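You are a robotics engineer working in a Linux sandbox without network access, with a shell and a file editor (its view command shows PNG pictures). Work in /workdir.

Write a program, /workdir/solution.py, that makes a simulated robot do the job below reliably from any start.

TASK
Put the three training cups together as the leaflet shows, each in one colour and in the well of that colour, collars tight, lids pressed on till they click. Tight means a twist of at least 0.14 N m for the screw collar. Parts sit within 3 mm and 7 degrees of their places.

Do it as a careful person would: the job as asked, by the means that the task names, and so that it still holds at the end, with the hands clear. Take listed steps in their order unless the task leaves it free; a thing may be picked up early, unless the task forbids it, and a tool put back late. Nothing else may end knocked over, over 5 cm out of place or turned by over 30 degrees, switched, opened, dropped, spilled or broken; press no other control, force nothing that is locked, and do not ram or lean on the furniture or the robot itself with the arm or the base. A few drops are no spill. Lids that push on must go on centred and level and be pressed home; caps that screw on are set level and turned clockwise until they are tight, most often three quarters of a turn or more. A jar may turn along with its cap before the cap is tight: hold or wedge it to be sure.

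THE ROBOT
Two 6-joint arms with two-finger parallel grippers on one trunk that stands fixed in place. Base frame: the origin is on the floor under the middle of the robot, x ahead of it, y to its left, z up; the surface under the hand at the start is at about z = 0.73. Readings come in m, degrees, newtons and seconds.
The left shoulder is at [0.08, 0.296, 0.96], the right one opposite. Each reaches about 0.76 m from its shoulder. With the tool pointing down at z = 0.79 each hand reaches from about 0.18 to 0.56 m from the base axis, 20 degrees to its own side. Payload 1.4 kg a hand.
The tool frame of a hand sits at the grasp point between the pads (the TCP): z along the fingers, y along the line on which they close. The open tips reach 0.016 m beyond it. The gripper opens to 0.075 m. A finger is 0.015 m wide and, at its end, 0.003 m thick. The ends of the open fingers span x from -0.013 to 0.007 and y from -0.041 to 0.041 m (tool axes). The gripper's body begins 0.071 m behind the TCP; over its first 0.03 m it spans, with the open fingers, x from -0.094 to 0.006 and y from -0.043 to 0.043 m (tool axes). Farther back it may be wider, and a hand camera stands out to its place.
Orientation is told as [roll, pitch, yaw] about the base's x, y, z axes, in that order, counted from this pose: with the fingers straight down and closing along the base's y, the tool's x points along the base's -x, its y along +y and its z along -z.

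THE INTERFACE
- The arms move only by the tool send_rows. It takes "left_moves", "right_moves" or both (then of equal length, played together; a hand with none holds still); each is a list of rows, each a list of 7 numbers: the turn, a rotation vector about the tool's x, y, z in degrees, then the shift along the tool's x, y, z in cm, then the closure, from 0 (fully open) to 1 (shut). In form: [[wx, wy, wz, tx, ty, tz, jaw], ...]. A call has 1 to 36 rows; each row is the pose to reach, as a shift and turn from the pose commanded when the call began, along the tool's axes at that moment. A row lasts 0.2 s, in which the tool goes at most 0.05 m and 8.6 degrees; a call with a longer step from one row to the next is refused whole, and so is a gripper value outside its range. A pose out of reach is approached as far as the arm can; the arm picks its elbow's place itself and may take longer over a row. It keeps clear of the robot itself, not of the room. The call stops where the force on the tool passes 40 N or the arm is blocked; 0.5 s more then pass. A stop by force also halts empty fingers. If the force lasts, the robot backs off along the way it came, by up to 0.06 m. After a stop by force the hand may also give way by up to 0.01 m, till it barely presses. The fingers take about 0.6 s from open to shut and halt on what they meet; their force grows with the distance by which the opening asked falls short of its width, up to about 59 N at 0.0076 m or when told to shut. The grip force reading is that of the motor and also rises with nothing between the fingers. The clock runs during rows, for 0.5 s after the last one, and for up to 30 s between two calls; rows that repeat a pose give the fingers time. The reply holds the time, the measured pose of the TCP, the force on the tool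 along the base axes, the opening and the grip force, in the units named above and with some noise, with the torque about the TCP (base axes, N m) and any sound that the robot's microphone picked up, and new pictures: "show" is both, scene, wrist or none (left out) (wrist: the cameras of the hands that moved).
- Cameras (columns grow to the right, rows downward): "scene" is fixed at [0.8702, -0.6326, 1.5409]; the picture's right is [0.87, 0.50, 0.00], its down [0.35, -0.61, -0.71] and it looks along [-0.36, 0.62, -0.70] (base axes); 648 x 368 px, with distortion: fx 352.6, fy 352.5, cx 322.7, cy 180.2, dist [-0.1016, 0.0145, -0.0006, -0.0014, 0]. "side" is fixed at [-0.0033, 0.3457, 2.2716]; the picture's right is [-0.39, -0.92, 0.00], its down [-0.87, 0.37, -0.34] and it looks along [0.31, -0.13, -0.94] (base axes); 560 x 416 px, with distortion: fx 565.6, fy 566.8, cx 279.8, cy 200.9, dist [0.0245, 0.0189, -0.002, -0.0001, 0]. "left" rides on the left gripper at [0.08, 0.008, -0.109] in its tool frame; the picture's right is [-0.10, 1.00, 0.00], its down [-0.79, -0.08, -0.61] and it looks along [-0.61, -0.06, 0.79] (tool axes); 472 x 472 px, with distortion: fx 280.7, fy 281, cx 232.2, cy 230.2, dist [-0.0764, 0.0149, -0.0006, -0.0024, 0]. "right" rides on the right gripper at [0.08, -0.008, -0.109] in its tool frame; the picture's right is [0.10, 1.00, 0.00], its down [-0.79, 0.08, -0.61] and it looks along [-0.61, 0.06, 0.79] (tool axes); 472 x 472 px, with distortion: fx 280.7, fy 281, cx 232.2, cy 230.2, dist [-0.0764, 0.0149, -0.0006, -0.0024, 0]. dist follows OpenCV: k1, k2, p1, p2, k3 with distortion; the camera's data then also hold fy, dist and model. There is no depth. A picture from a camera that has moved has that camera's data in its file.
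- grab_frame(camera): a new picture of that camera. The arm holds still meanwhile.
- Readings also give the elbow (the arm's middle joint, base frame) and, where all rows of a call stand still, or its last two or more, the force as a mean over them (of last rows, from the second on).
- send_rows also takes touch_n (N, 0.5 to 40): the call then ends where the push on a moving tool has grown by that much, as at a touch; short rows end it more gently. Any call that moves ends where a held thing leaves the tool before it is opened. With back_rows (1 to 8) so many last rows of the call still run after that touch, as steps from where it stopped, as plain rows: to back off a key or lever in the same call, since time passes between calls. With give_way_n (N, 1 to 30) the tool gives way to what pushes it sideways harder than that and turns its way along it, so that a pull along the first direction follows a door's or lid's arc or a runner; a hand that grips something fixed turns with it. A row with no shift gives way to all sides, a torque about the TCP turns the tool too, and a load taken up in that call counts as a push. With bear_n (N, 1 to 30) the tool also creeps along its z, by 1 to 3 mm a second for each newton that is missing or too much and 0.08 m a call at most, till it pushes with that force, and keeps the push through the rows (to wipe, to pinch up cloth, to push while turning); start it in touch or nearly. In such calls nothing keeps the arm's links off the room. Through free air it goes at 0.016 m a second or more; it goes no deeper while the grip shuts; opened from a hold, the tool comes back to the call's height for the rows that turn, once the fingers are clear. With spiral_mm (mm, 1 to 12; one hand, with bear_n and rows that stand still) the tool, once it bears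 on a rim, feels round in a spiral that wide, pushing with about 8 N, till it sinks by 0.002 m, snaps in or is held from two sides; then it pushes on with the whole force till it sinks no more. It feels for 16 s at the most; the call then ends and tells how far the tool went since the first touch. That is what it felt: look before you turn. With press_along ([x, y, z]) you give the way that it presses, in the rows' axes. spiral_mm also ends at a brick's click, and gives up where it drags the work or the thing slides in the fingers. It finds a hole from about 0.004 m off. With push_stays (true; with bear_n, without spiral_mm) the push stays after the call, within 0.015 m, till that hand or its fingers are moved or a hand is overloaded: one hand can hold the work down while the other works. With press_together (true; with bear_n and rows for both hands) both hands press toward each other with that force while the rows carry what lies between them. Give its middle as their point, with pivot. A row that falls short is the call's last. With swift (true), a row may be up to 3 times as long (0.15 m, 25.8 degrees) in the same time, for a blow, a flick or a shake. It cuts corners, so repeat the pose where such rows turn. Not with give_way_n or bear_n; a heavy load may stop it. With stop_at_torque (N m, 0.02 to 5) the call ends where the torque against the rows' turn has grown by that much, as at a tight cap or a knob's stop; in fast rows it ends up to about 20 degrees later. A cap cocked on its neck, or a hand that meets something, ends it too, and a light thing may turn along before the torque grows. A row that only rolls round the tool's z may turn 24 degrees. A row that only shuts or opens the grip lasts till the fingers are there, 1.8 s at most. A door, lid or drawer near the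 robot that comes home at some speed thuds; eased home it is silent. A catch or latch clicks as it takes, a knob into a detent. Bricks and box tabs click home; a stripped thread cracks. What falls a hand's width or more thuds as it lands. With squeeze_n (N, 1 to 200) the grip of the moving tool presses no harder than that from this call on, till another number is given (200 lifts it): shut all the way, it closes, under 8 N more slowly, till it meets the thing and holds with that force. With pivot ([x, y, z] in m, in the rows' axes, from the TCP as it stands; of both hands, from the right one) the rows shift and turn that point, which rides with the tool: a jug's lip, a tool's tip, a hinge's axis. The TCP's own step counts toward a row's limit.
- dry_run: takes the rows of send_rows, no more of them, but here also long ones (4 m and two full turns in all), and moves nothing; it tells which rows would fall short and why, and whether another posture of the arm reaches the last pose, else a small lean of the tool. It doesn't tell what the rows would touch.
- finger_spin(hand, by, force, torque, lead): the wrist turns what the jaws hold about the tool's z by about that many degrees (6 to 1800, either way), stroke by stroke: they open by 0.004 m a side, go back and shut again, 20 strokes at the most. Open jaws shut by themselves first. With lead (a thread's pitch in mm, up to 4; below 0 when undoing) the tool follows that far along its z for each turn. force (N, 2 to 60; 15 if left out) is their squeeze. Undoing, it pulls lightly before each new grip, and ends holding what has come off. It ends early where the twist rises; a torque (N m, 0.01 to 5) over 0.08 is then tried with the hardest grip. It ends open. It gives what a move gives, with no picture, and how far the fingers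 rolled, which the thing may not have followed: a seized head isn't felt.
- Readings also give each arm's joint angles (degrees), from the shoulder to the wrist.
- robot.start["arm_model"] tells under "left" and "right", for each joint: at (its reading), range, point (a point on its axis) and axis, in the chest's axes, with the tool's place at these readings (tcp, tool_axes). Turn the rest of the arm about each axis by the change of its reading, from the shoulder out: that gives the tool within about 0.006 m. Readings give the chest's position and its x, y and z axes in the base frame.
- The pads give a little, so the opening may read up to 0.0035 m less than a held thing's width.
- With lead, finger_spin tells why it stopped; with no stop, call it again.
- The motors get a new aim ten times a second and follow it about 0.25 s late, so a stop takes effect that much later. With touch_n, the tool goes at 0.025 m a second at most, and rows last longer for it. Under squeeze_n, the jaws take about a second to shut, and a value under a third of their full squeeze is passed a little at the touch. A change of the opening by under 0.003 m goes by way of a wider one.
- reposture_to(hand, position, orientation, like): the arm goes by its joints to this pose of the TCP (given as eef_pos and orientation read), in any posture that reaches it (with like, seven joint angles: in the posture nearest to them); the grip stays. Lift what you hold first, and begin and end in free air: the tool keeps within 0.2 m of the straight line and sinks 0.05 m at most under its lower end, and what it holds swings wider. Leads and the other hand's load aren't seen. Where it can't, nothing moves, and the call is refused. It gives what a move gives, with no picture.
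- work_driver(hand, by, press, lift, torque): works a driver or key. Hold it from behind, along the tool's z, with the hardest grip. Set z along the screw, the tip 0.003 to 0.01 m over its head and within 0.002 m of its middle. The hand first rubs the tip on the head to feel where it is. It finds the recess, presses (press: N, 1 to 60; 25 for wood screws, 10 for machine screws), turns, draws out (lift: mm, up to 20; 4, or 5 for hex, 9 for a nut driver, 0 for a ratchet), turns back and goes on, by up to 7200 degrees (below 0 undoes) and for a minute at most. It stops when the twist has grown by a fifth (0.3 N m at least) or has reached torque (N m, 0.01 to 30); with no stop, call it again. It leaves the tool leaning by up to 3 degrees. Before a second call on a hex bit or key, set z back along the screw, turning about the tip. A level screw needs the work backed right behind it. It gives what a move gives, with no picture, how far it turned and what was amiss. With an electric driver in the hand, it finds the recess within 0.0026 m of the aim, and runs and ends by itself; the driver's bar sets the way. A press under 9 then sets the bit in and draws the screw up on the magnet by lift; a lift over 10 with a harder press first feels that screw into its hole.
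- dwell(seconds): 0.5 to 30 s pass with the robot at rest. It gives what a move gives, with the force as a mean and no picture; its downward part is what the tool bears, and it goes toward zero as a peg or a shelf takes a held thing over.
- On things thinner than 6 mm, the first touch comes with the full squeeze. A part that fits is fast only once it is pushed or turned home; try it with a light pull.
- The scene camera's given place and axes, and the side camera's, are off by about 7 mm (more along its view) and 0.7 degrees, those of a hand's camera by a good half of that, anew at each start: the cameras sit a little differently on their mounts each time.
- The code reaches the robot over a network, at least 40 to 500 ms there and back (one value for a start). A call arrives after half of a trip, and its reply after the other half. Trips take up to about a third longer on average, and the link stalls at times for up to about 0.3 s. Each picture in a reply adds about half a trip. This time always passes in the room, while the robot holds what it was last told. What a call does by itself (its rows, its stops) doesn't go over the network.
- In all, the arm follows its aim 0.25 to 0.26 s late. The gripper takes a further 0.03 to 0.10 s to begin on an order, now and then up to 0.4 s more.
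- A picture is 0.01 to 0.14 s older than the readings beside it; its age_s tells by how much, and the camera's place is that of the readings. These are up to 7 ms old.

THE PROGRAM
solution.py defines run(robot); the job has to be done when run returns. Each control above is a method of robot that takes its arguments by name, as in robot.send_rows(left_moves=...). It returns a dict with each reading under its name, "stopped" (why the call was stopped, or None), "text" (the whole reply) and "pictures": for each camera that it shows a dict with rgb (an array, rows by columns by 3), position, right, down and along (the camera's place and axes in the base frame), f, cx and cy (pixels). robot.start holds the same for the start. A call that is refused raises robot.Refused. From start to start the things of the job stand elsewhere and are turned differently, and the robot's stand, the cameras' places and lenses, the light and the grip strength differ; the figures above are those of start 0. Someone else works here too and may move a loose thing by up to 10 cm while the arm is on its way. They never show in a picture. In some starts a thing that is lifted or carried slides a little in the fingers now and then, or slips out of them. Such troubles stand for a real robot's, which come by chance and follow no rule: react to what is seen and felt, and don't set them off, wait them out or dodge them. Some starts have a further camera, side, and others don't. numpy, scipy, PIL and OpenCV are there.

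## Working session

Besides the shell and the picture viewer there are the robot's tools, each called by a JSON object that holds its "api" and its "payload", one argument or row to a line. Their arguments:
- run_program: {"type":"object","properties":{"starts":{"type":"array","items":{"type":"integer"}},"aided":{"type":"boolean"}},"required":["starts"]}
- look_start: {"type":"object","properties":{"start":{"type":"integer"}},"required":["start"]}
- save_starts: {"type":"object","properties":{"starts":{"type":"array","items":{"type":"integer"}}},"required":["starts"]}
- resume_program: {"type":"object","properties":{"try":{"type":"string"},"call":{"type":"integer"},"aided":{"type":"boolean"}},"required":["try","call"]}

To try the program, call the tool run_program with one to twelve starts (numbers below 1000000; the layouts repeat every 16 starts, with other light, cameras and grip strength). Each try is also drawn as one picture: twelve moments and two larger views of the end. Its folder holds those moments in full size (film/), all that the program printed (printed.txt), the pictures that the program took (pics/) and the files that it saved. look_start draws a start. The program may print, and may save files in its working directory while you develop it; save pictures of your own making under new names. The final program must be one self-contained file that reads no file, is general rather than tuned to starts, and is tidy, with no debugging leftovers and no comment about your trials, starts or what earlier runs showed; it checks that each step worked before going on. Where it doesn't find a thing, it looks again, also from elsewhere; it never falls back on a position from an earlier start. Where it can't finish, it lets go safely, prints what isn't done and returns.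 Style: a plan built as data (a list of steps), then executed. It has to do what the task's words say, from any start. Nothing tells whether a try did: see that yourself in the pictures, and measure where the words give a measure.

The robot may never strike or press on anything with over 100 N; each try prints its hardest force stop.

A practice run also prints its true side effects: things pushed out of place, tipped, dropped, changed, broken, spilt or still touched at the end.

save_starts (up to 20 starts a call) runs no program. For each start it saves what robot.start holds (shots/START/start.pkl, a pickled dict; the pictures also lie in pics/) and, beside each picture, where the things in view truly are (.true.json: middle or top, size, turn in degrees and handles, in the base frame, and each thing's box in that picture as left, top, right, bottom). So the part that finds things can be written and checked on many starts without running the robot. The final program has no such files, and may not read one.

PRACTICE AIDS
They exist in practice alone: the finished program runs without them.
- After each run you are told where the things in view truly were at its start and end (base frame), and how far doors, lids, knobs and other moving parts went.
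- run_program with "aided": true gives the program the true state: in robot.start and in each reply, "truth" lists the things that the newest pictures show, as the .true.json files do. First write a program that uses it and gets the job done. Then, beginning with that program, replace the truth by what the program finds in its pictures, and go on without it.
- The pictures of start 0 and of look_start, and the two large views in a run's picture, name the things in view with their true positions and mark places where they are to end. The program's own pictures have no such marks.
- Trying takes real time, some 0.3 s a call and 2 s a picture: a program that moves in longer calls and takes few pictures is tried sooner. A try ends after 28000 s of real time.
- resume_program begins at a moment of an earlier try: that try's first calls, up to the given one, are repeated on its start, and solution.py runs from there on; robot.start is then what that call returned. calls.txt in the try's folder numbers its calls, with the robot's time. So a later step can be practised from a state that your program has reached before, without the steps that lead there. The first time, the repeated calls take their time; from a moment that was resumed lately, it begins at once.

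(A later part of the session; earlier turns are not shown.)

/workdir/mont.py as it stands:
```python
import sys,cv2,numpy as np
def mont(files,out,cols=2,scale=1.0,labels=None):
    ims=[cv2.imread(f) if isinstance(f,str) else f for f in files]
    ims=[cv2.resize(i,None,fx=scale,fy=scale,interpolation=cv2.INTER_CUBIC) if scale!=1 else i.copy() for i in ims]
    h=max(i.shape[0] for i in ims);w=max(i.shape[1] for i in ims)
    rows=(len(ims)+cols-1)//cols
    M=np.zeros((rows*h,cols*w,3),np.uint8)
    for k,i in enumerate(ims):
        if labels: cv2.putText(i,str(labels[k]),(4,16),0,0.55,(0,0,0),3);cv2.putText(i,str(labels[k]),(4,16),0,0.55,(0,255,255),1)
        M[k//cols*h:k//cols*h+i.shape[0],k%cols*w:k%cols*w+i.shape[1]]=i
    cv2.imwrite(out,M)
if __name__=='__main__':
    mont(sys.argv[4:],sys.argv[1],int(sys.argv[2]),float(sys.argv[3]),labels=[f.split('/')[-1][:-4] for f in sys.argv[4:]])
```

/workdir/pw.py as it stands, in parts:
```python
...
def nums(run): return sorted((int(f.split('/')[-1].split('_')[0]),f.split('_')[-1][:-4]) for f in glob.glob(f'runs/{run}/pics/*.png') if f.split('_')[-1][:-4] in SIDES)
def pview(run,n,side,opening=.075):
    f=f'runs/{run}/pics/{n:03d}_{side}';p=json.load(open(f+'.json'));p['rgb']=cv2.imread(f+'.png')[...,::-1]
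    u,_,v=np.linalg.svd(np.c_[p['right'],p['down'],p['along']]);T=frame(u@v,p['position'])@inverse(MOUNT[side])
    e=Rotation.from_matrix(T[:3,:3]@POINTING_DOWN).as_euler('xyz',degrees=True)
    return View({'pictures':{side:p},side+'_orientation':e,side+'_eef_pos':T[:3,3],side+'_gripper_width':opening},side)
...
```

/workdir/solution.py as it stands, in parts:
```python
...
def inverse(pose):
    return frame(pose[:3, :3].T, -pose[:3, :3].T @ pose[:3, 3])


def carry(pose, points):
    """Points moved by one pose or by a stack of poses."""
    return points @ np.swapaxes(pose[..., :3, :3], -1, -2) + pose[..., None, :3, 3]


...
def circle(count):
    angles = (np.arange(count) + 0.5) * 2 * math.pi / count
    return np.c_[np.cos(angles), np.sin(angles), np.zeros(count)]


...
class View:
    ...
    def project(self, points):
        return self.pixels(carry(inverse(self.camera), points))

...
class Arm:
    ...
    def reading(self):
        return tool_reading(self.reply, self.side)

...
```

{"api": "run_program", "payload": {
  "starts": [112,113,114,115,116,117,118,119,120,121,122,123]
}}

```text
start 112: the program ran to its end; ended at 1615 s after 646 calls; force stops 0; side effects: none; picture: runs/042_start112/film.png
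truly, at the start (base frame, m): training cup middle [0.405, 0.454, 0.79], turned -77.0 degrees; handle ring middle [0.656, -0.068, 0.764], turned -144.0 degrees; drinking spout middle [0.367, -0.252, 0.749], turned 122.0 degrees; training cup middle [0.343, 0.296, 0.779], turned 71.0 degrees; handle ring middle [0.578, 0.271, 0.77], turned -17.0 degrees; drinking spout middle [0.346, -0.11, 0.749], turned -109.0 degrees; training cup middle [0.532, 0.405, 0.79], turned 134.0 degrees; handle ring middle [0.342, 0.166, 0.759], turned -153.0 degrees; drinking spout middle [0.379, -0.382, 0.754], turned -5.0 degrees; screw collar middle [0.688, -0.251, 0.75], turned -44.0 degrees; cup lid middle [0.595, -0.383, 0.758], turned 44.0 degrees; screw collar middle [0.685, -0.344, 0.751], turned -126.0 degrees; cup lid middle [0.558, -0.097, 0.758], turned 89.0 degrees; screw collar middle [0.484, -0.358, 0.753], turned 65.0 degrees; cup lid middle [0.515, -0.182, 0.758], turned -132.0 degrees; cup holder middle [0.455, 0.04, 0.754], turned -90.0 degrees
truly, at the end (base frame, m): training cup middle [0.455, 0.135, 0.797], turned -107.0 degrees; handle ring middle [0.454, 0.135, 0.802], turned 89.0 degrees; drinking spout middle [0.454, 0.041, 0.859], turned 157.0 degrees; training cup middle [0.455, 0.041, 0.797], turned 44.0 degrees; handle ring middle [0.455, 0.041, 0.802], turned -91.0 degrees; drinking spout middle [0.454, 0.135, 0.859], turned -63.0 degrees; training cup middle [0.455, -0.055, 0.797], turned 79.0 degrees; handle ring middle [0.456, -0.055, 0.802], turned -91.0 degrees; drinking spout middle [0.455, -0.055, 0.859], turned 49.0 degrees; screw collar middle [0.455, 0.135, 0.845], turned -23.0 degrees; cup lid middle [0.455, 0.135, 0.869], turned 105.0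 degrees; screw collar middle [0.455, 0.041, 0.845], turned -145.0 degrees; cup lid middle [0.455, 0.041, 0.869], turned 82.0 degrees; screw collar middle [0.455, -0.055, 0.845], turned 82.0 degrees; cup lid middle [0.455, -0.055, 0.869], turned -110.0 degrees; checked tea towel middle [0.274, 0.63, 0.748]
put a spout on the teal cup: the left hand did not get the grip it meant to

start 113: the program ran to its end; ended at 1597 s after 655 calls; force stops 0; side effects: none; picture: runs/042_start113/film.png
truly, at the start (base frame, m): training cup middle [0.493, 0.282, 0.79], turned -143.0 degrees; handle ring middle [0.59, 0.176, 0.77], turned -114.0 degrees; drinking spout middle [0.343, -0.125, 0.749], turned 169.0 degrees; training cup middle [0.318, 0.346, 0.756], turned -90.0 degrees; handle ring middle [0.6, 0.08, 0.771], turned -90.0 degrees; drinking spout middle [0.656, -0.147, 0.76], turned 121.0 degrees; training cup middle [0.593, 0.275, 0.79], turned -137.0 degrees; handle ring middle [0.651, -0.036, 0.77], turned -19.0 degrees; drinking spout middle [0.48, -0.203, 0.76], turned -140.0 degrees; screw collar middle [0.515, -0.43, 0.753], turned 9.0 degrees; cup lid middle [0.63, -0.226, 0.758], turned -67.0 degrees; screw collar middle [0.612, -0.47, 0.742], turned -19.0 degrees; cup lid middle [0.425, -0.461, 0.753], turned -90.0 degrees; screw collar middle [0.432, -0.31, 0.753], turned -117.0 degrees; cup lid middle [0.35, -0.297, 0.747], turned 108.0 degrees; cup holder middle [0.455, -0.01, 0.754], turned -90.0 degrees
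truly, at the end (base frame, m): training cup middle [0.454, 0.084, 0.797], turned -159.0 degrees; handle ring middle [0.454, 0.083, 0.802], turned -92.0 degrees; drinking spout middle [0.455, 0.084, 0.859], turned -159.0 degrees; training cup middle [0.454, -0.01, 0.797], turned 68.0 degrees; handle ring middle [0.454, -0.01, 0.802], turned -90.0 degrees; drinking spout middle [0.454, -0.106, 0.859], turned 96.0 degrees; training cup middle [0.454, -0.106, 0.797], turned 175.0 degrees; handle ring middle [0.454, -0.106, 0.802], turned -91.0 degrees; screw collar middle [0.454, 0.084, 0.845], turned 19.0 degrees; cup lid middle [0.454, 0.084, 0.869], turned -37.0 degrees; screw collar middle [0.454, -0.01, 0.845], turned 22.0 degrees; cup lid middle [0.454, -0.01, 0.869], turned -6.0 degrees; screw collar middle [0.454, -0.106, 0.845], turned -143.0 degrees; cup lid middle [0.454, -0.106, 0.869], turned 130.0 degrees; checked tea towel middle [0.274, 0.58, 0.748]; linen basket middle [0.365, 0.585, 0.76], turned -90.0 degrees

start 114: the program ran to its end; ended at 1670 s after 642 calls; force stops 0; side effects: none; picture: runs/042_start114/film.png
truly, at the start (base frame, m): training cup middle [0.541, 0.331, 0.79], turned -64.0 degrees; handle ring middle [0.683, -0.169, 0.764], turned 74.0 degrees; drinking spout middle [0.474, -0.263, 0.76], turned 121.0 degrees; training cup middle [0.36, 0.141, 0.779], turned -175.0 degrees; handle ring middle [0.591, 0.216, 0.77], turned 104.0 degrees; drinking spout middle [0.464, -0.423, 0.749], turned -101.0 degrees; training cup middle [0.446, 0.459, 0.79], turned 115.0 degrees; handle ring middle [0.6, 0.04, 0.771], turned -90.0 degrees; drinking spout middle [0.664, -0.276, 0.76], turned -131.0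 degrees; screw collar middle [0.357, -0.082, 0.742], turned 150.0 degrees; cup lid middle [0.696, -0.359, 0.753], turned -53.0 degrees; screw collar middle [0.382, -0.38, 0.749], turned -135.0 degrees; cup lid middle [0.35, -0.271, 0.747], turned -20.0 degrees; screw collar middle [0.556, -0.424, 0.742], turned 96.0 degrees; cup lid middle [0.552, -0.263, 0.758], turned 93.0 degrees; cup holder middle [0.455, 0.04, 0.754], turned -90.0 degrees
truly, at the end (base frame, m): training cup middle [0.454, 0.135, 0.797], turned -96.0 degrees; handle ring middle [0.455, 0.134, 0.802], turned 88.0 degrees; drinking spout middle [0.455, 0.135, 0.859], turned 163.0 degrees; training cup middle [0.454, 0.04, 0.797], turned -149.0 degrees; handle ring middle [0.455, 0.039, 0.802], turned -89.0 degrees; drinking spout middle [0.454, -0.055, 0.859], turned -55.0 degrees; training cup middle [0.455, -0.055, 0.797], turned 41.0 degrees; handle ring middle [0.454, -0.055, 0.802], turned -89.0 degrees; drinking spout middle [0.454, 0.04, 0.859], turned -67.0 degrees; screw collar middle [0.454, 0.135, 0.845], turned 111.0 degrees; cup lid middle [0.454, 0.135, 0.869], turned 1.0 degrees; screw collar middle [0.454, 0.04, 0.845], turned -141.0 degrees; cup lid middle [0.454, 0.04, 0.869], turned 13.0 degrees; screw collar middle [0.455, -0.055, 0.845], turned 130.0 degrees; cup lid middle [0.455, -0.055, 0.869], turned 124.0 degrees; checked tea towel middle [0.274, 0.631, 0.748]

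start 115: the program ran to its end; ended at 1593 s after 649 calls; force stops 0; side effects: none; picture: runs/042_start115/film.png
truly, at the start (base frame, m): training cup middle [0.319, 0.412, 0.756], turned -86.0 degrees; handle ring middle [0.6, -0.1, 0.771], turned -90.0 degrees; drinking spout middle [0.371, -0.313, 0.749], turned 56.0 degrees; training cup middle [0.336, 0.209, 0.756], turned 97.0 degrees; handle ring middle [0.612, 0.164, 0.77], turned -105.0 degrees; drinking spout middle [0.375, -0.105, 0.751], turned -171.0 degrees; training cup middle [0.58, 0.329, 0.79], turned 133.0 degrees; handle ring middle [0.6, -0.01, 0.771], turned -90.0 degrees; drinking spout middle [0.344, -0.227, 0.749], turned -63.0 degrees; screw collar middle [0.52, -0.206, 0.753], turned 57.0 degrees; cup lid middle [0.637, -0.4, 0.758], turned -147.0 degrees; screw collar middle [0.551, -0.382, 0.753], turned 91.0 degrees; cup lid middle [0.523, -0.476, 0.747], turned 43.0 degrees; screw collar middle [0.695, -0.195, 0.749], turned -173.0 degrees; cup lid middle [0.631, -0.305, 0.758], turned -142.0 degrees; cup holder middle [0.455, -0.01, 0.754], turned -90.0 degrees
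truly, at the end (base frame, m): training cup middle [0.454, 0.084, 0.797], turned 178.0 degrees; handle ring middle [0.454, 0.085, 0.802], turned -91.0 degrees; drinking spout middle [0.455, -0.106, 0.859], turned 87.0 degrees; training cup middle [0.454, -0.011, 0.797], turned -89.0 degrees; handle ring middle [0.455, -0.011, 0.802], turned -90.0 degrees; drinking spout middle [0.454, 0.085, 0.859], turned -167.0 degrees; training cup middle [0.454, -0.106, 0.797], turned 90.0 degrees; handle ring middle [0.455, -0.105, 0.802], turned -90.0 degrees; drinking spout middle [0.453, -0.011, 0.859], turned -48.0 degrees; screw collar middle [0.454, 0.084, 0.845], turned 39.0 degrees; cup lid middle [0.454, 0.084, 0.869], turned -93.0 degrees; screw collar middle [0.454, -0.011, 0.845], turned 93.0 degrees; cup lid middle [0.454, -0.011, 0.869], turned 133.0 degrees; screw collar middle [0.454, -0.106, 0.845], turned 156.0 degrees; cup lid middle [0.454, -0.106, 0.869], turned -113.0 degrees; checked tea towel middle [0.274, 0.58, 0.748]

start 116: the program ran to its end; ended at 1747 s after 658 calls; force stops 0; side effects: none; picture: runs/042_start116/film.png
truly, at the start (base frame, m): training cup middle [0.598, 0.347, 0.79], turned -174.0 degrees; handle ring middle [0.6, -0.05, 0.771], turned -90.0 degrees; drinking spout middle [0.588, -0.404, 0.755], turned -9.0 degrees; training cup middle [0.509, 0.408, 0.79], turned -79.0 degrees; handle ring middle [0.59, 0.193, 0.77], turned -70.0 degrees; drinking spout middle [0.591, -0.289, 0.76], turned 77.0 degrees; training cup middle [0.34, 0.232, 0.779], turned 58.0 degrees; handle ring middle [0.677, 0.068, 0.748], turned -108.0 degrees; drinking spout middle [0.66, -0.364, 0.76], turned 160.0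 degrees; screw collar middle [0.503, -0.425, 0.742], turned 33.0 degrees; cup lid middle [0.365, -0.213, 0.747], turned 38.0 degrees; screw collar middle [0.53, -0.184, 0.753], turned -88.0 degrees; cup lid middle [0.474, -0.339, 0.758], turned -55.0 degrees; screw collar middle [0.348, -0.034, 0.742], turned 150.0 degrees; cup lid middle [0.653, -0.141, 0.758], turned 41.0 degrees; checked tea towel middle [0.274, 0.63, 0.748]
truly, at the end (base frame, m): training cup middle [0.454, 0.134, 0.797], turned 158.0 degrees; handle ring middle [0.455, 0.135, 0.802], turned -91.0 degrees; drinking spout middle [0.455, -0.054, 0.859], turned 64.0 degrees; training cup middle [0.455, 0.04, 0.797], turned -115.0 degrees; handle ring middle [0.454, 0.039, 0.802], turned 90.0 degrees; drinking spout middle [0.454, 0.134, 0.859], turned 126.0 degrees; training cup middle [0.456, -0.054, 0.797], turned 36.0 degrees; handle ring middle [0.457, -0.054, 0.802], turned -89.0 degrees; drinking spout middle [0.455, 0.04, 0.859], turned -134.0 degrees; screw collar middle [0.454, 0.134, 0.845], turned 106.0 degrees; cup lid middle [0.454, 0.134, 0.869], turned 75.0 degrees; screw collar middle [0.455, 0.04, 0.845], turned -82.0 degrees; cup lid middle [0.455, 0.04, 0.869], turned 1.0 degrees; screw collar middle [0.456, -0.054, 0.845], turned 146.0 degrees; cup lid middle [0.456, -0.054, 0.869], turned 61.0 degrees; checked tea towel middle [0.274, 0.63, 0.748]
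put the ring on the yellow cup: the left hand did not get the grip it meant to

start 117: the program ran to its end; ended at 1745 s after 687 calls; force stops 0; side effects: none; picture: runs/042_start117/film.png
truly, at the start (base frame, m): training cup middle [0.329, 0.191, 0.756], turned 91.0 degrees; handle ring middle [0.484, -0.343, 0.77], turned 121.0 degrees; drinking spout middle [0.352, -0.027, 0.749], turned -104.0 degrees; training cup middle [0.594, 0.114, 0.79], turned 150.0 degrees; handle ring middle [0.6, 0.03, 0.771], turned -90.0 degrees; drinking spout middle [0.343, -0.429, 0.749], turned -4.0 degrees; training cup middle [0.519, 0.265, 0.79], turned -90.0 degrees; handle ring middle [0.6, -0.06, 0.771], turned -90.0 degrees; drinking spout middle [0.616, -0.341, 0.76], turned -52.0 degrees; screw collar middle [0.352, -0.325, 0.742], turned -99.0 degrees; cup lid middle [0.416, -0.506, 0.754], turned 6.0 degrees; screw collar middle [0.335, -0.156, 0.742], turned -170.0 degrees; cup lid middle [0.684, -0.264, 0.756], turned -123.0 degrees; screw collar middle [0.52, -0.524, 0.742], turned 66.0 degrees; cup lid middle [0.608, -0.521, 0.747], turned 177.0 degrees; cup holder middle [0.455, -0.06, 0.754], turned -90.0 degrees
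truly, at the end (base frame, m): training cup middle [0.454, 0.034, 0.797], turned -122.0 degrees; handle ring middle [0.453, 0.034, 0.802], turned 90.0 degrees; training cup middle [0.454, -0.061, 0.797], turned 122.0 degrees; handle ring middle [0.454, -0.062, 0.802], turned -89.0 degrees; drinking spout middle [0.454, -0.156, 0.859], turned 51.0 degrees; training cup middle [0.454, -0.156, 0.797], turned -140.0 degrees; handle ring middle [0.454, -0.157, 0.802], turned -90.0 degrees; drinking spout middle [0.454, -0.061, 0.859], turned -45.0 degrees; screw collar middle [0.454, 0.034, 0.845], turned -73.0 degrees; cup lid middle [0.454, 0.034, 0.869], turned 111.0 degrees; screw collar middle [0.454, -0.061, 0.845], turned 159.0 degrees; cup lid middle [0.454, -0.061, 0.869], turned -105.0 degrees; screw collar middle [0.454, -0.156, 0.845], turned 86.0 degrees; cup lid middle [0.454, -0.156, 0.869], turned -117.0 degrees; checked tea towel middle [0.274, 0.53, 0.748]; linen basket middle [0.365, 0.535, 0.76], turned -90.0 degrees
put a spout on the yellow cup: the right hand did not get the grip it meant to
put a spout on the pink cup: the spout slipped out of the fingers
put a spout on the pink cup: the right hand did not get the grip it meant to

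start 118: the program ran to its end; ended at 1507 s after 642 calls; force stops 0; side effects: none; picture: runs/042_start118/film.png
truly, at the start (base frame, m): training cup middle [0.347, 0.139, 0.779], turned -91.0 degrees; handle ring middle [0.363, -0.242, 0.759], turned 6.0 degrees; drinking spout middle [0.362, -0.028, 0.749], turned 1.0 degrees; training cup middle [0.549, 0.29, 0.79], turned -3.0 degrees; handle ring middle [0.653, 0.091, 0.764], turned -39.0 degrees; drinking spout middle [0.695, -0.151, 0.751], turned -147.0 degrees; training cup middle [0.526, 0.196, 0.79], turned -127.0 degrees; handle ring middle [0.6, -0.06, 0.771], turned -90.0 degrees; drinking spout middle [0.594, -0.509, 0.754], turned -76.0 degrees; screw collar middle [0.356, -0.431, 0.742], turned 110.0 degrees; cup lid middle [0.661, -0.261, 0.758], turned 115.0 degrees; screw collar middle [0.687, -0.393, 0.75], turned 134.0 degrees; cup lid middle [0.605, -0.344, 0.758], turned -88.0 degrees; screw collar middle [0.546, -0.248, 0.753], turned -177.0 degrees; cup lid middle [0.509, -0.515, 0.747], turned 150.0 degrees; checked tea towel middle [0.274, 0.53, 0.748]
truly, at the end (base frame, m): training cup middle [0.454, 0.036, 0.797], turned -90.0 degrees; handle ring middle [0.454, 0.036, 0.802], turned 90.0 degrees; drinking spout middle [0.454, 0.036, 0.859], turned 8.0 degrees; training cup middle [0.454, -0.061, 0.797], turned -37.0 degrees; handle ring middle [0.455, -0.061, 0.802], turned -90.0 degrees; drinking spout middle [0.454, -0.061, 0.859], turned -131.0 degrees; training cup middle [0.454, -0.156, 0.797], turned 179.0 degrees; handle ring middle [0.454, -0.155, 0.802], turned -91.0 degrees; drinking spout middle [0.454, -0.156, 0.859], turned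 -34.0 degrees; screw collar middle [0.454, 0.036, 0.845], turned 128.0 degrees; cup lid middle [0.454, 0.036, 0.869], turned 161.0 degrees; screw collar middle [0.454, -0.061, 0.845], turned 121.0 degrees; cup lid middle [0.454, -0.061, 0.869], turned -58.0 degrees; screw collar middle [0.454, -0.156, 0.845], turned 169.0 degrees; cup lid middle [0.454, -0.156, 0.869], turned -117.0 degrees; checked tea towel middle [0.274, 0.53, 0.748]

start 119: the program ran to its end; ended at 1632 s after 645 calls; force stops 0; side effects: none; picture: runs/042_start119/film.png
truly, at the start (base frame, m): training cup middle [0.604, 0.308, 0.79], turned -16.0 degrees; handle ring middle [0.64, -0.108, 0.764], turned -90.0 degrees; drinking spout middle [0.346, -0.299, 0.749], turned -167.0 degrees; training cup middle [0.545, 0.226, 0.79], turned 86.0 degrees; handle ring middle [0.436, 0.287, 0.752], turned 64.0 degrees; drinking spout middle [0.358, -0.224, 0.749], turned -168.0 degrees; training cup middle [0.495, 0.465, 0.79], turned 74.0 degrees; handle ring middle [0.649, 0.071, 0.77], turned -168.0 degrees; drinking spout middle [0.527, -0.153, 0.76], turned -154.0 degrees; screw collar middle [0.355, -0.075, 0.742], turned -104.0 degrees; cup lid middle [0.607, -0.235, 0.758], turned -11.0 degrees; screw collar middle [0.502, -0.232, 0.753], turned -74.0 degrees; cup lid middle [0.696, -0.19, 0.753], turned 96.0 degrees; screw collar middle [0.456, -0.425, 0.742], turned 141.0 degrees; cup lid middle [0.696, -0.292, 0.753], turned 161.0 degrees; cup holder middle [0.455, 0.04, 0.754], turned -90.0 degrees
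truly, at the end (base frame, m): training cup middle [0.454, 0.135, 0.797], turned -43.0 degrees; handle ring middle [0.454, 0.135, 0.802], turned -92.0 degrees; drinking spout middle [0.454, -0.055, 0.859], turned -138.0 degrees; training cup middle [0.455, 0.04, 0.797], turned 68.0 degrees; handle ring middle [0.454, 0.04, 0.802], turned -91.0 degrees; drinking spout middle [0.454, 0.039, 0.859], turned -152.0 degrees; training cup middle [0.454, -0.055, 0.797], turned -25.0 degrees; handle ring middle [0.454, -0.055, 0.802], turned -90.0 degrees; drinking spout middle [0.454, 0.135, 0.859], turned -121.0 degrees; screw collar middle [0.454, 0.135, 0.845], turned -150.0 degrees; cup lid middle [0.454, 0.135, 0.869], turned 35.0 degrees; screw collar middle [0.455, 0.04, 0.845], turned -105.0 degrees; cup lid middle [0.455, 0.04, 0.869], turned 120.0 degrees; screw collar middle [0.454, -0.055, 0.845], turned 163.0 degrees; cup lid middle [0.454, -0.055, 0.869], turned -170.0 degrees; checked tea towel middle [0.274, 0.631, 0.748]

start 120: the program ran to its end; ended at 1765 s after 695 calls; force stops 0; side effects: none; picture: runs/042_start120/film.png
truly, at the start (base frame, m): training cup middle [0.328, 0.413, 0.756], turned -99.0 degrees; handle ring middle [0.6, -0.05, 0.771], turned -90.0 degrees; drinking spout middle [0.361, 0.04, 0.749], turned -98.0 degrees; training cup middle [0.509, 0.24, 0.79], turned -102.0 degrees; handle ring middle [0.656, 0.23, 0.77], turned 3.0 degrees; drinking spout middle [0.573, -0.33, 0.76], turned 49.0 degrees; training cup middle [0.556, 0.365, 0.79], turned -136.0 degrees; handle ring middle [0.6, 0.04, 0.771], turned -90.0 degrees; drinking spout middle [0.377, -0.325, 0.754], turned -100.0 degrees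; screw collar middle [0.427, -0.412, 0.748], turned 106.0 degrees; cup lid middle [0.588, -0.409, 0.754], turned 84.0 degrees; screw collar middle [0.699, -0.271, 0.748], turned 93.0 degrees; cup lid middle [0.489, -0.155, 0.758], turned 169.0 degrees; screw collar middle [0.669, -0.155, 0.753], turned 126.0 degrees; cup lid middle [0.576, -0.192, 0.758], turned -65.0 degrees; cup holder middle [0.455, 0.04, 0.754], turned -90.0 degrees
truly, at the end (base frame, m): training cup middle [0.455, 0.135, 0.797], turned 173.0 degrees; handle ring middle [0.455, 0.134, 0.802], turned -91.0 degrees; drinking spout middle [0.454, 0.135, 0.859], turned -82.0 degrees; training cup middle [0.454, 0.041, 0.797], turned -123.0 degrees; handle ring middle [0.454, 0.04, 0.802], turned -91.0 degrees; drinking spout middle [0.453, -0.055, 0.859], turned 84.0 degrees; training cup middle [0.454, -0.055, 0.797], turned 174.0 degrees; handle ring middle [0.455, -0.055, 0.802], turned -91.0 degrees; drinking spout middle [0.454, 0.041, 0.859], turned -48.0 degrees; screw collar middle [0.455, 0.135, 0.845], turned -171.0 degrees; cup lid middle [0.455, 0.135, 0.869], turned 149.0 degrees; screw collar middle [0.454, 0.041, 0.845], turned 72.0 degrees; cup lid middle [0.454, 0.041, 0.869], turned -177.0 degrees; screw collar middle [0.454, -0.055, 0.845], turned 96.0 degrees; cup lid middle [0.454, -0.055, 0.869], turned -44.0 degrees; checked tea towel middle [0.274, 0.63, 0.748]
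put a spout on the pink cup: the right hand did not get the grip it meant to

start 121: the program ran to its end; ended at 1488 s after 615 calls; force stops 0; side effects: none; picture: runs/042_start121/film.png
truly, at the start (base frame, m): training cup middle [0.539, 0.527, 0.79], turned -161.0 degrees; handle ring middle [0.658, 0.042, 0.764], turned 139.0 degrees; drinking spout middle [0.434, -0.151, 0.76], turned -69.0 degrees; training cup middle [0.366, 0.412, 0.779], turned 32.0 degrees; handle ring middle [0.645, 0.298, 0.752], turned 152.0 degrees; drinking spout middle [0.365, -0.034, 0.749], turned 71.0 degrees; training cup middle [0.537, 0.34, 0.79], turned -70.0 degrees; handle ring middle [0.341, 0.23, 0.759], turned 171.0 degrees; drinking spout middle [0.644, -0.246, 0.76], turned -149.0 degrees; screw collar middle [0.521, -0.316, 0.748], turned 145.0 degrees; cup lid middle [0.535, -0.159, 0.758], turned 99.0 degrees; screw collar middle [0.4, -0.266, 0.753], turned -116.0 degrees; cup lid middle [0.653, -0.106, 0.758], turned 114.0 degrees; screw collar middle [0.515, -0.075, 0.753], turned 180.0 degrees; cup lid middle [0.348, -0.169, 0.747], turned -170.0 degrees; cup holder middle [0.455, 0.14, 0.754], turned -90.0 degrees
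truly, at the end (base frame, m): training cup middle [0.454, 0.234, 0.797], turned 178.0 degrees; handle ring middle [0.455, 0.233, 0.802], turned -92.0 degrees; drinking spout middle [0.453, 0.139, 0.859], turned -53.0 degrees; training cup middle [0.454, 0.139, 0.797], turned -1.0 degrees; handle ring middle [0.455, 0.14, 0.802], turned -89.0 degrees; drinking spout middle [0.455, 0.235, 0.859], turned 112.0 degrees; training cup middle [0.455, 0.045, 0.797], turned -107.0 degrees; handle ring middle [0.455, 0.045, 0.802], turned 89.0 degrees; drinking spout middle [0.455, 0.046, 0.859], turned -125.0 degrees; screw collar middle [0.454, 0.234, 0.845], turned -126.0 degrees; cup lid middle [0.454, 0.234, 0.869], turned 136.0 degrees; screw collar middle [0.454, 0.139, 0.845], turned -149.0 degrees; cup lid middle [0.454, 0.139, 0.869], turned 139.0 degrees; screw collar middle [0.455, 0.045, 0.845], turned 147.0 degrees; cup lid middle [0.455, 0.045, 0.869], turned -155.0 degrees; checked tea towel middle [0.274, 0.73, 0.748]

start 122: the program ran to its end; ended at 1689 s after 680 calls; force stops 0; side effects: none; picture: runs/042_start122/film.png
truly, at the start (base frame, m): training cup middle [0.681, 0.273, 0.79], turned 173.0 degrees; handle ring middle [0.656, -0.02, 0.756], turned 80.0 degrees; drinking spout middle [0.409, -0.004, 0.749], turned -19.0 degrees; training cup middle [0.387, 0.182, 0.779], turned -55.0 degrees; handle ring middle [0.61, 0.453, 0.77], turned 123.0 degrees; drinking spout middle [0.605, -0.103, 0.76], turned -162.0 degrees; training cup middle [0.403, 0.322, 0.779], turned 67.0 degrees; handle ring middle [0.592, 0.155, 0.756], turned -162.0 degrees; drinking spout middle [0.4, -0.098, 0.749], turned -77.0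 degrees; screw collar middle [0.561, -0.216, 0.753], turned 126.0 degrees; cup lid middle [0.528, -0.316, 0.747], turned 68.0 degrees; screw collar middle [0.61, -0.311, 0.749], turned -148.0 degrees; cup lid middle [0.41, -0.211, 0.747], turned -58.0 degrees; screw collar middle [0.507, -0.067, 0.753], turned 143.0 degrees; cup lid middle [0.668, -0.224, 0.758], turned -81.0 degrees; cup holder middle [0.505, 0.14, 0.754], turned -90.0 degrees
truly, at the end (base frame, m): training cup middle [0.507, 0.235, 0.797], turned 150.0 degrees; handle ring middle [0.507, 0.234, 0.802], turned -90.0 degrees; drinking spout middle [0.506, 0.235, 0.859], turned 24.0 degrees; training cup middle [0.506, 0.14, 0.797], turned -79.0 degrees; handle ring middle [0.506, 0.14, 0.802], turned 90.0 degrees; drinking spout middle [0.507, 0.14, 0.859], turned -131.0 degrees; training cup middle [0.504, 0.044, 0.797], turned -138.0 degrees; handle ring middle [0.504, 0.044, 0.802], turned -91.0 degrees; drinking spout middle [0.504, 0.044, 0.859], turned 128.0 degrees; screw collar middle [0.507, 0.235, 0.845], turned 172.0 degrees; cup lid middle [0.507, 0.235, 0.869], turned -132.0 degrees; screw collar middle [0.506, 0.14, 0.845], turned -74.0 degrees; cup lid middle [0.506, 0.14, 0.869], turned -22.0 degrees; screw collar middle [0.504, 0.044, 0.845], turned -50.0 degrees; cup lid middle [0.504, 0.044, 0.869], turned -59.0 degrees; checked tea towel middle [0.324, 0.73, 0.748]

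start 123: the program ran to its end; ended at 1569 s after 602 calls; force stops 0; side effects: none; picture: runs/042_start123/film.png
truly, at the start (base frame, m): training cup middle [0.57, 0.272, 0.79], turned 5.0 degrees; handle ring middle [0.6, 0.0, 0.771], turned -90.0 degrees; drinking spout middle [0.519, -0.36, 0.751], turned 170.0 degrees; training cup middle [0.531, 0.47, 0.79], turned -127.0 degrees; handle ring middle [0.6, 0.18, 0.771], turned -90.0 degrees; drinking spout middle [0.62, -0.367, 0.749], turned 62.0 degrees; training cup middle [0.487, 0.308, 0.79], turned -33.0 degrees; handle ring middle [0.6, 0.09, 0.771], turned -90.0 degrees; drinking spout middle [0.35, -0.3, 0.749], turned 63.0 degrees; screw collar middle [0.499, -0.273, 0.753], turned -79.0 degrees; cup lid middle [0.685, -0.241, 0.756], turned -92.0 degrees; screw collar middle [0.687, -0.128, 0.75], turned 72.0 degrees; cup lid middle [0.376, -0.19, 0.754], turned -127.0 degrees; screw collar middle [0.353, -0.094, 0.742], turned 128.0 degrees; cup lid middle [0.519, -0.185, 0.758], turned -29.0 degrees; cup holder middle [0.455, 0.09, 0.754], turned -90.0 degrees
truly, at the end (base frame, m): training cup middle [0.456, 0.184, 0.797], turned -15.0 degrees; handle ring middle [0.456, 0.184, 0.802], turned -92.0 degrees; training cup middle [0.455, 0.09, 0.797], turned -172.0 degrees; handle ring middle [0.456, 0.089, 0.802], turned -91.0 degrees; drinking spout middle [0.455, -0.006, 0.859], turned -80.0 degrees; training cup middle [0.456, -0.006, 0.797], turned 118.0 degrees; handle ring middle [0.455, -0.006, 0.802], turned 90.0 degrees; drinking spout middle [0.455, 0.185, 0.859], turned 115.0 degrees; screw collar middle [0.456, 0.184, 0.845], turned -81.0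 degrees; cup lid middle [0.456, 0.184, 0.869], turned -48.0 degrees; screw collar middle [0.455, 0.09, 0.845], turned 49.0 degrees; cup lid middle [0.455, 0.09, 0.869], turned -81.0 degrees; screw collar middle [0.456, -0.006, 0.845], turned -79.0 degrees; cup lid middle [0.456, -0.006, 0.869], turned -17.0 degrees; checked tea towel middle [0.274, 0.68, 0.748]; linen basket middle [0.365, 0.685, 0.76], turned -90.0 degrees
```

```bash
cd /workdir; export OMP_NUM_THREADS=1
cat > s47.py <<'E'
from pw import *
from mont import mont
ims=[];names=[]
for run,y in (('042_start113',-.01),('042_start117',.034),('042_start123',.09),('039_start103',.04)):
    N=nums(run);last=N[-1][0];best=[]
    for n,s in N:
        if last-200<n<last-105:
            v=pview(run,n,s);v.camera=v.reading@v.stated_mount;P=np.array([[.455,y,.865]]);u=v.project(P)[0]
            if 60<u[0]<410 and 50<u[1]<170 and carry(inverse(v.camera),P)[0,2]>.05: best.append((n,v,u))
    n,v,u=best[-1];im=np.ascontiguousarray(v.rgb[:300,:,::-1]).astype(np.uint8);cv2.circle(im,tuple(int(a) for a in u),45,(0,0,255),2)
    ims.append(im);names.append(f'{run[9:]}:{n}')
mont(ims,'v/a.png',4,.65,names)
E
python3 s47.py; cmp solution.py cups_042.py && cmp solution.py runs/042_start123/solution.py && echo final file is the tested one; grep -n "import\|print(" solution.py
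```

```text
final file is the tested one
7:import contextlib
8:import functools
9:import math
10:from collections import Counter, namedtuple
11:from dataclasses import dataclass, field
13:import cv2
14:import numpy as np
15:from scipy import fft
16:from scipy.spatial import cKDTree
17:from scipy.spatial.transform import Rotation
2386:                print(f"{step.text}: {trouble}")
2429:        print("Not done:", step.text)Traceback (most recent call last):
  File "/workdir/s47.py", line 10, in <module>
    n,v,u=best[-1];im=np.ascontiguousarray(v.rgb[:300,:,::-1]).astype(np.uint8);cv2.circle(im,tuple(int(a) for a in u),45,(0,0,255),2)
          ~~~~^^^^
IndexError: list index out of range
```

View /workdir/v/a.png

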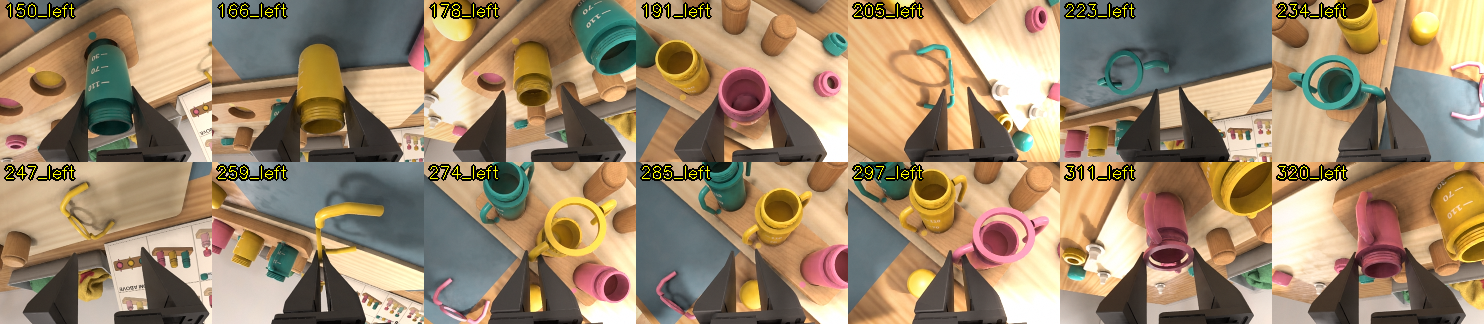

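```bash
cd /workdir && cmp solution.py cups_042.py && echo same && cat s47.py; echo ------; cat pp.py; echo ------; for s in 113 117 123; do ls runs/042_start$s; ls runs/042_start$s/pics | wc -l; ls runs/042_start$s/pics | tail -4; done
```

```text
same
from pw import *
from mont import mont
ims=[];names=[]
for run,y in (('042_start113',-.01),('042_start117',.034),('042_start123',.09),('039_start103',.04)):
    N=nums(run);last=N[-1][0];best=[]
    for n,s in N:
        if last-200<n<last-105:
            v=pview(run,n,s);v.camera=v.reading@v.stated_mount;P=np.array([[.455,y,.865]]);u=v.project(P)[0]
            if 60<u[0]<410 and 50<u[1]<170 and carry(inverse(v.camera),P)[0,2]>.05: best.append((n,v,u))
    n,v,u=best[-1];im=np.ascontiguousarray(v.rgb[:300,:,::-1]).astype(np.uint8);cv2.circle(im,tuple(int(a) for a in u),45,(0,0,255),2)
    ims.append(im);names.append(f'{run[9:]}:{n}')
mont(ims,'v/a.png',4,.65,names)
------
"""pp.py RUN from to [step] [cols] [scale]: wrist pictures of a plain run"""
import sys,glob,cv2
from mont import mont
run,a,b=sys.argv[1],int(sys.argv[2]),int(sys.argv[3]);st=int(sys.argv[4]) if len(sys.argv)>4 else 1
cols=int(sys.argv[5]) if len(sys.argv)>5 else 6;sc=float(sys.argv[6]) if len(sys.argv)>6 else .65
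num=lambda f:int(f.split('/')[-1].split('_')[0])
fs=[f for f in sorted(glob.glob(f'runs/{run}/pics/*.png'),key=num) if a<=num(f)<=b][::st]
print(len(fs));mont([cv2.imread(f)[:360] for f in fs],'v/a.png',cols,sc,[f.split('/')[-1][:-4] for f in fs])
------
calls.txt
film
film.png
pics
printed.txt
solution.py
340
711_left.json
711_left.png
715_right.json
715_right.png
calls.txt
film
film.png
pics
printed.txt
solution.py
354
747_right.json
747_right.png
749_right.json
749_right.png
calls.txt
film
film.png
pics
printed.txt
solution.py
314
660_left.json
660_left.png
662_left.json
662_left.png
```

```bash
cd /workdir && for s in 113 117 123; do echo "=== $s"; cat runs/042_start$s/printed.txt | head -60; wc -l runs/042_start$s/calls.txt; done; head -20 runs/042_start113/calls.txt | cut -c1-220
```

```text
=== 113
655 runs/042_start113/calls.txt
=== 117
put a spout on the yellow cup: the right hand did not get the grip it meant to
put a spout on the pink cup: the spout slipped out of the fingers
put a spout on the pink cup: the right hand did not get the grip it meant to
687 runs/042_start117/calls.txt
=== 123
602 runs/042_start123/calls.txt
1 3.6 s send_rows
2 6.1 s send_rows
3 6.9 s send_rows
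4 9.3 s send_rows
5 10.1 s send_rows
6 12.9 s send_rows
7 13.7 s send_rows
8 16.3 s send_rows
9 17.1 s send_rows
10 19.7 s send_rows
11 20.5 s send_rows
12 25.4 s send_rows
13 29.9 s send_rows
14 30.8 s send_rows
15 33.3 s send_rows
16 34.2 s send_rows
17 36.7 s send_rows
18 37.5 s send_rows
19 40.1 s send_rows
20 40.9 s send_rows
```

```bash
cd /workdir && cat > s48.py <<'EOF'
import sys
from pw import *
from mont import mont
run,y=sys.argv[1],float(sys.argv[2]);lo,hi=int(sys.argv[3]),int(sys.argv[4])
N=nums(run);last=N[-1][0];best=[]
for n,s in N:
    if last-lo<n<last-hi:
        v=pview(run,n,s);v.camera=v.reading@v.stated_mount;P=np.array([[.455,y,.85]]);u=v.project(P)[0]
        if 20<u[0]<450 and 10<u[1]<330 and carry(inverse(v.camera),P)[0,2]>.05: best.append((n,s,v,u))
print(len(best),[b[0] for b in best])
k=np.unique(np.linspace(0,len(best)-1,12).astype(int));ims=[];names=[]
for i in k:
    n,s,v,u=best[i];im=np.ascontiguousarray(v.rgb[:380,:,::-1]).astype(np.uint8)
    ims.append(im);names.append(f'{run[9:]}:{n}{s[0]}')
mont(ims,f'v/{run[9:]}.png',4,.8,names)
EOF
rm -f v/a.png; python3 s48.py 042_start113 -.01 230 20; python3 s48.py 042_start117 .034 230 20; python3 s48.py 042_start123 .09 230 20; ls -la v/113.png v/117.png v/123.png
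```

```text
34 [491, 494, 497, 505, 517, 519, 521, 523, 526, 529, 539, 547, 555, 566, 574, 584, 594, 602, 605, 608, 616, 638, 645, 656, 659, 661, 663, 666, 669, 676, 685, 687, 689, 691]
27 [521, 531, 534, 537, 545, 557, 559, 566, 569, 643, 661, 663, 665, 667, 670, 673, 684, 694, 696, 698, 700, 703, 706, 713, 723, 725, 727]
34 [441, 451, 453, 455, 457, 460, 465, 476, 486, 494, 502, 511, 520, 528, 537, 540, 548, 571, 575, 582, 596, 598, 600, 602, 604, 606, 608, 611, 615, 623, 633, 635, 637, 639]
-rw-r--r-- 1 agent agent 1931324 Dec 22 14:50 v/113.png
-rw-r--r-- 1 agent agent 1996956 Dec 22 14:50 v/117.png
-rw-r--r-- 1 agent agent 2102071 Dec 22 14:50 v/123.png
```

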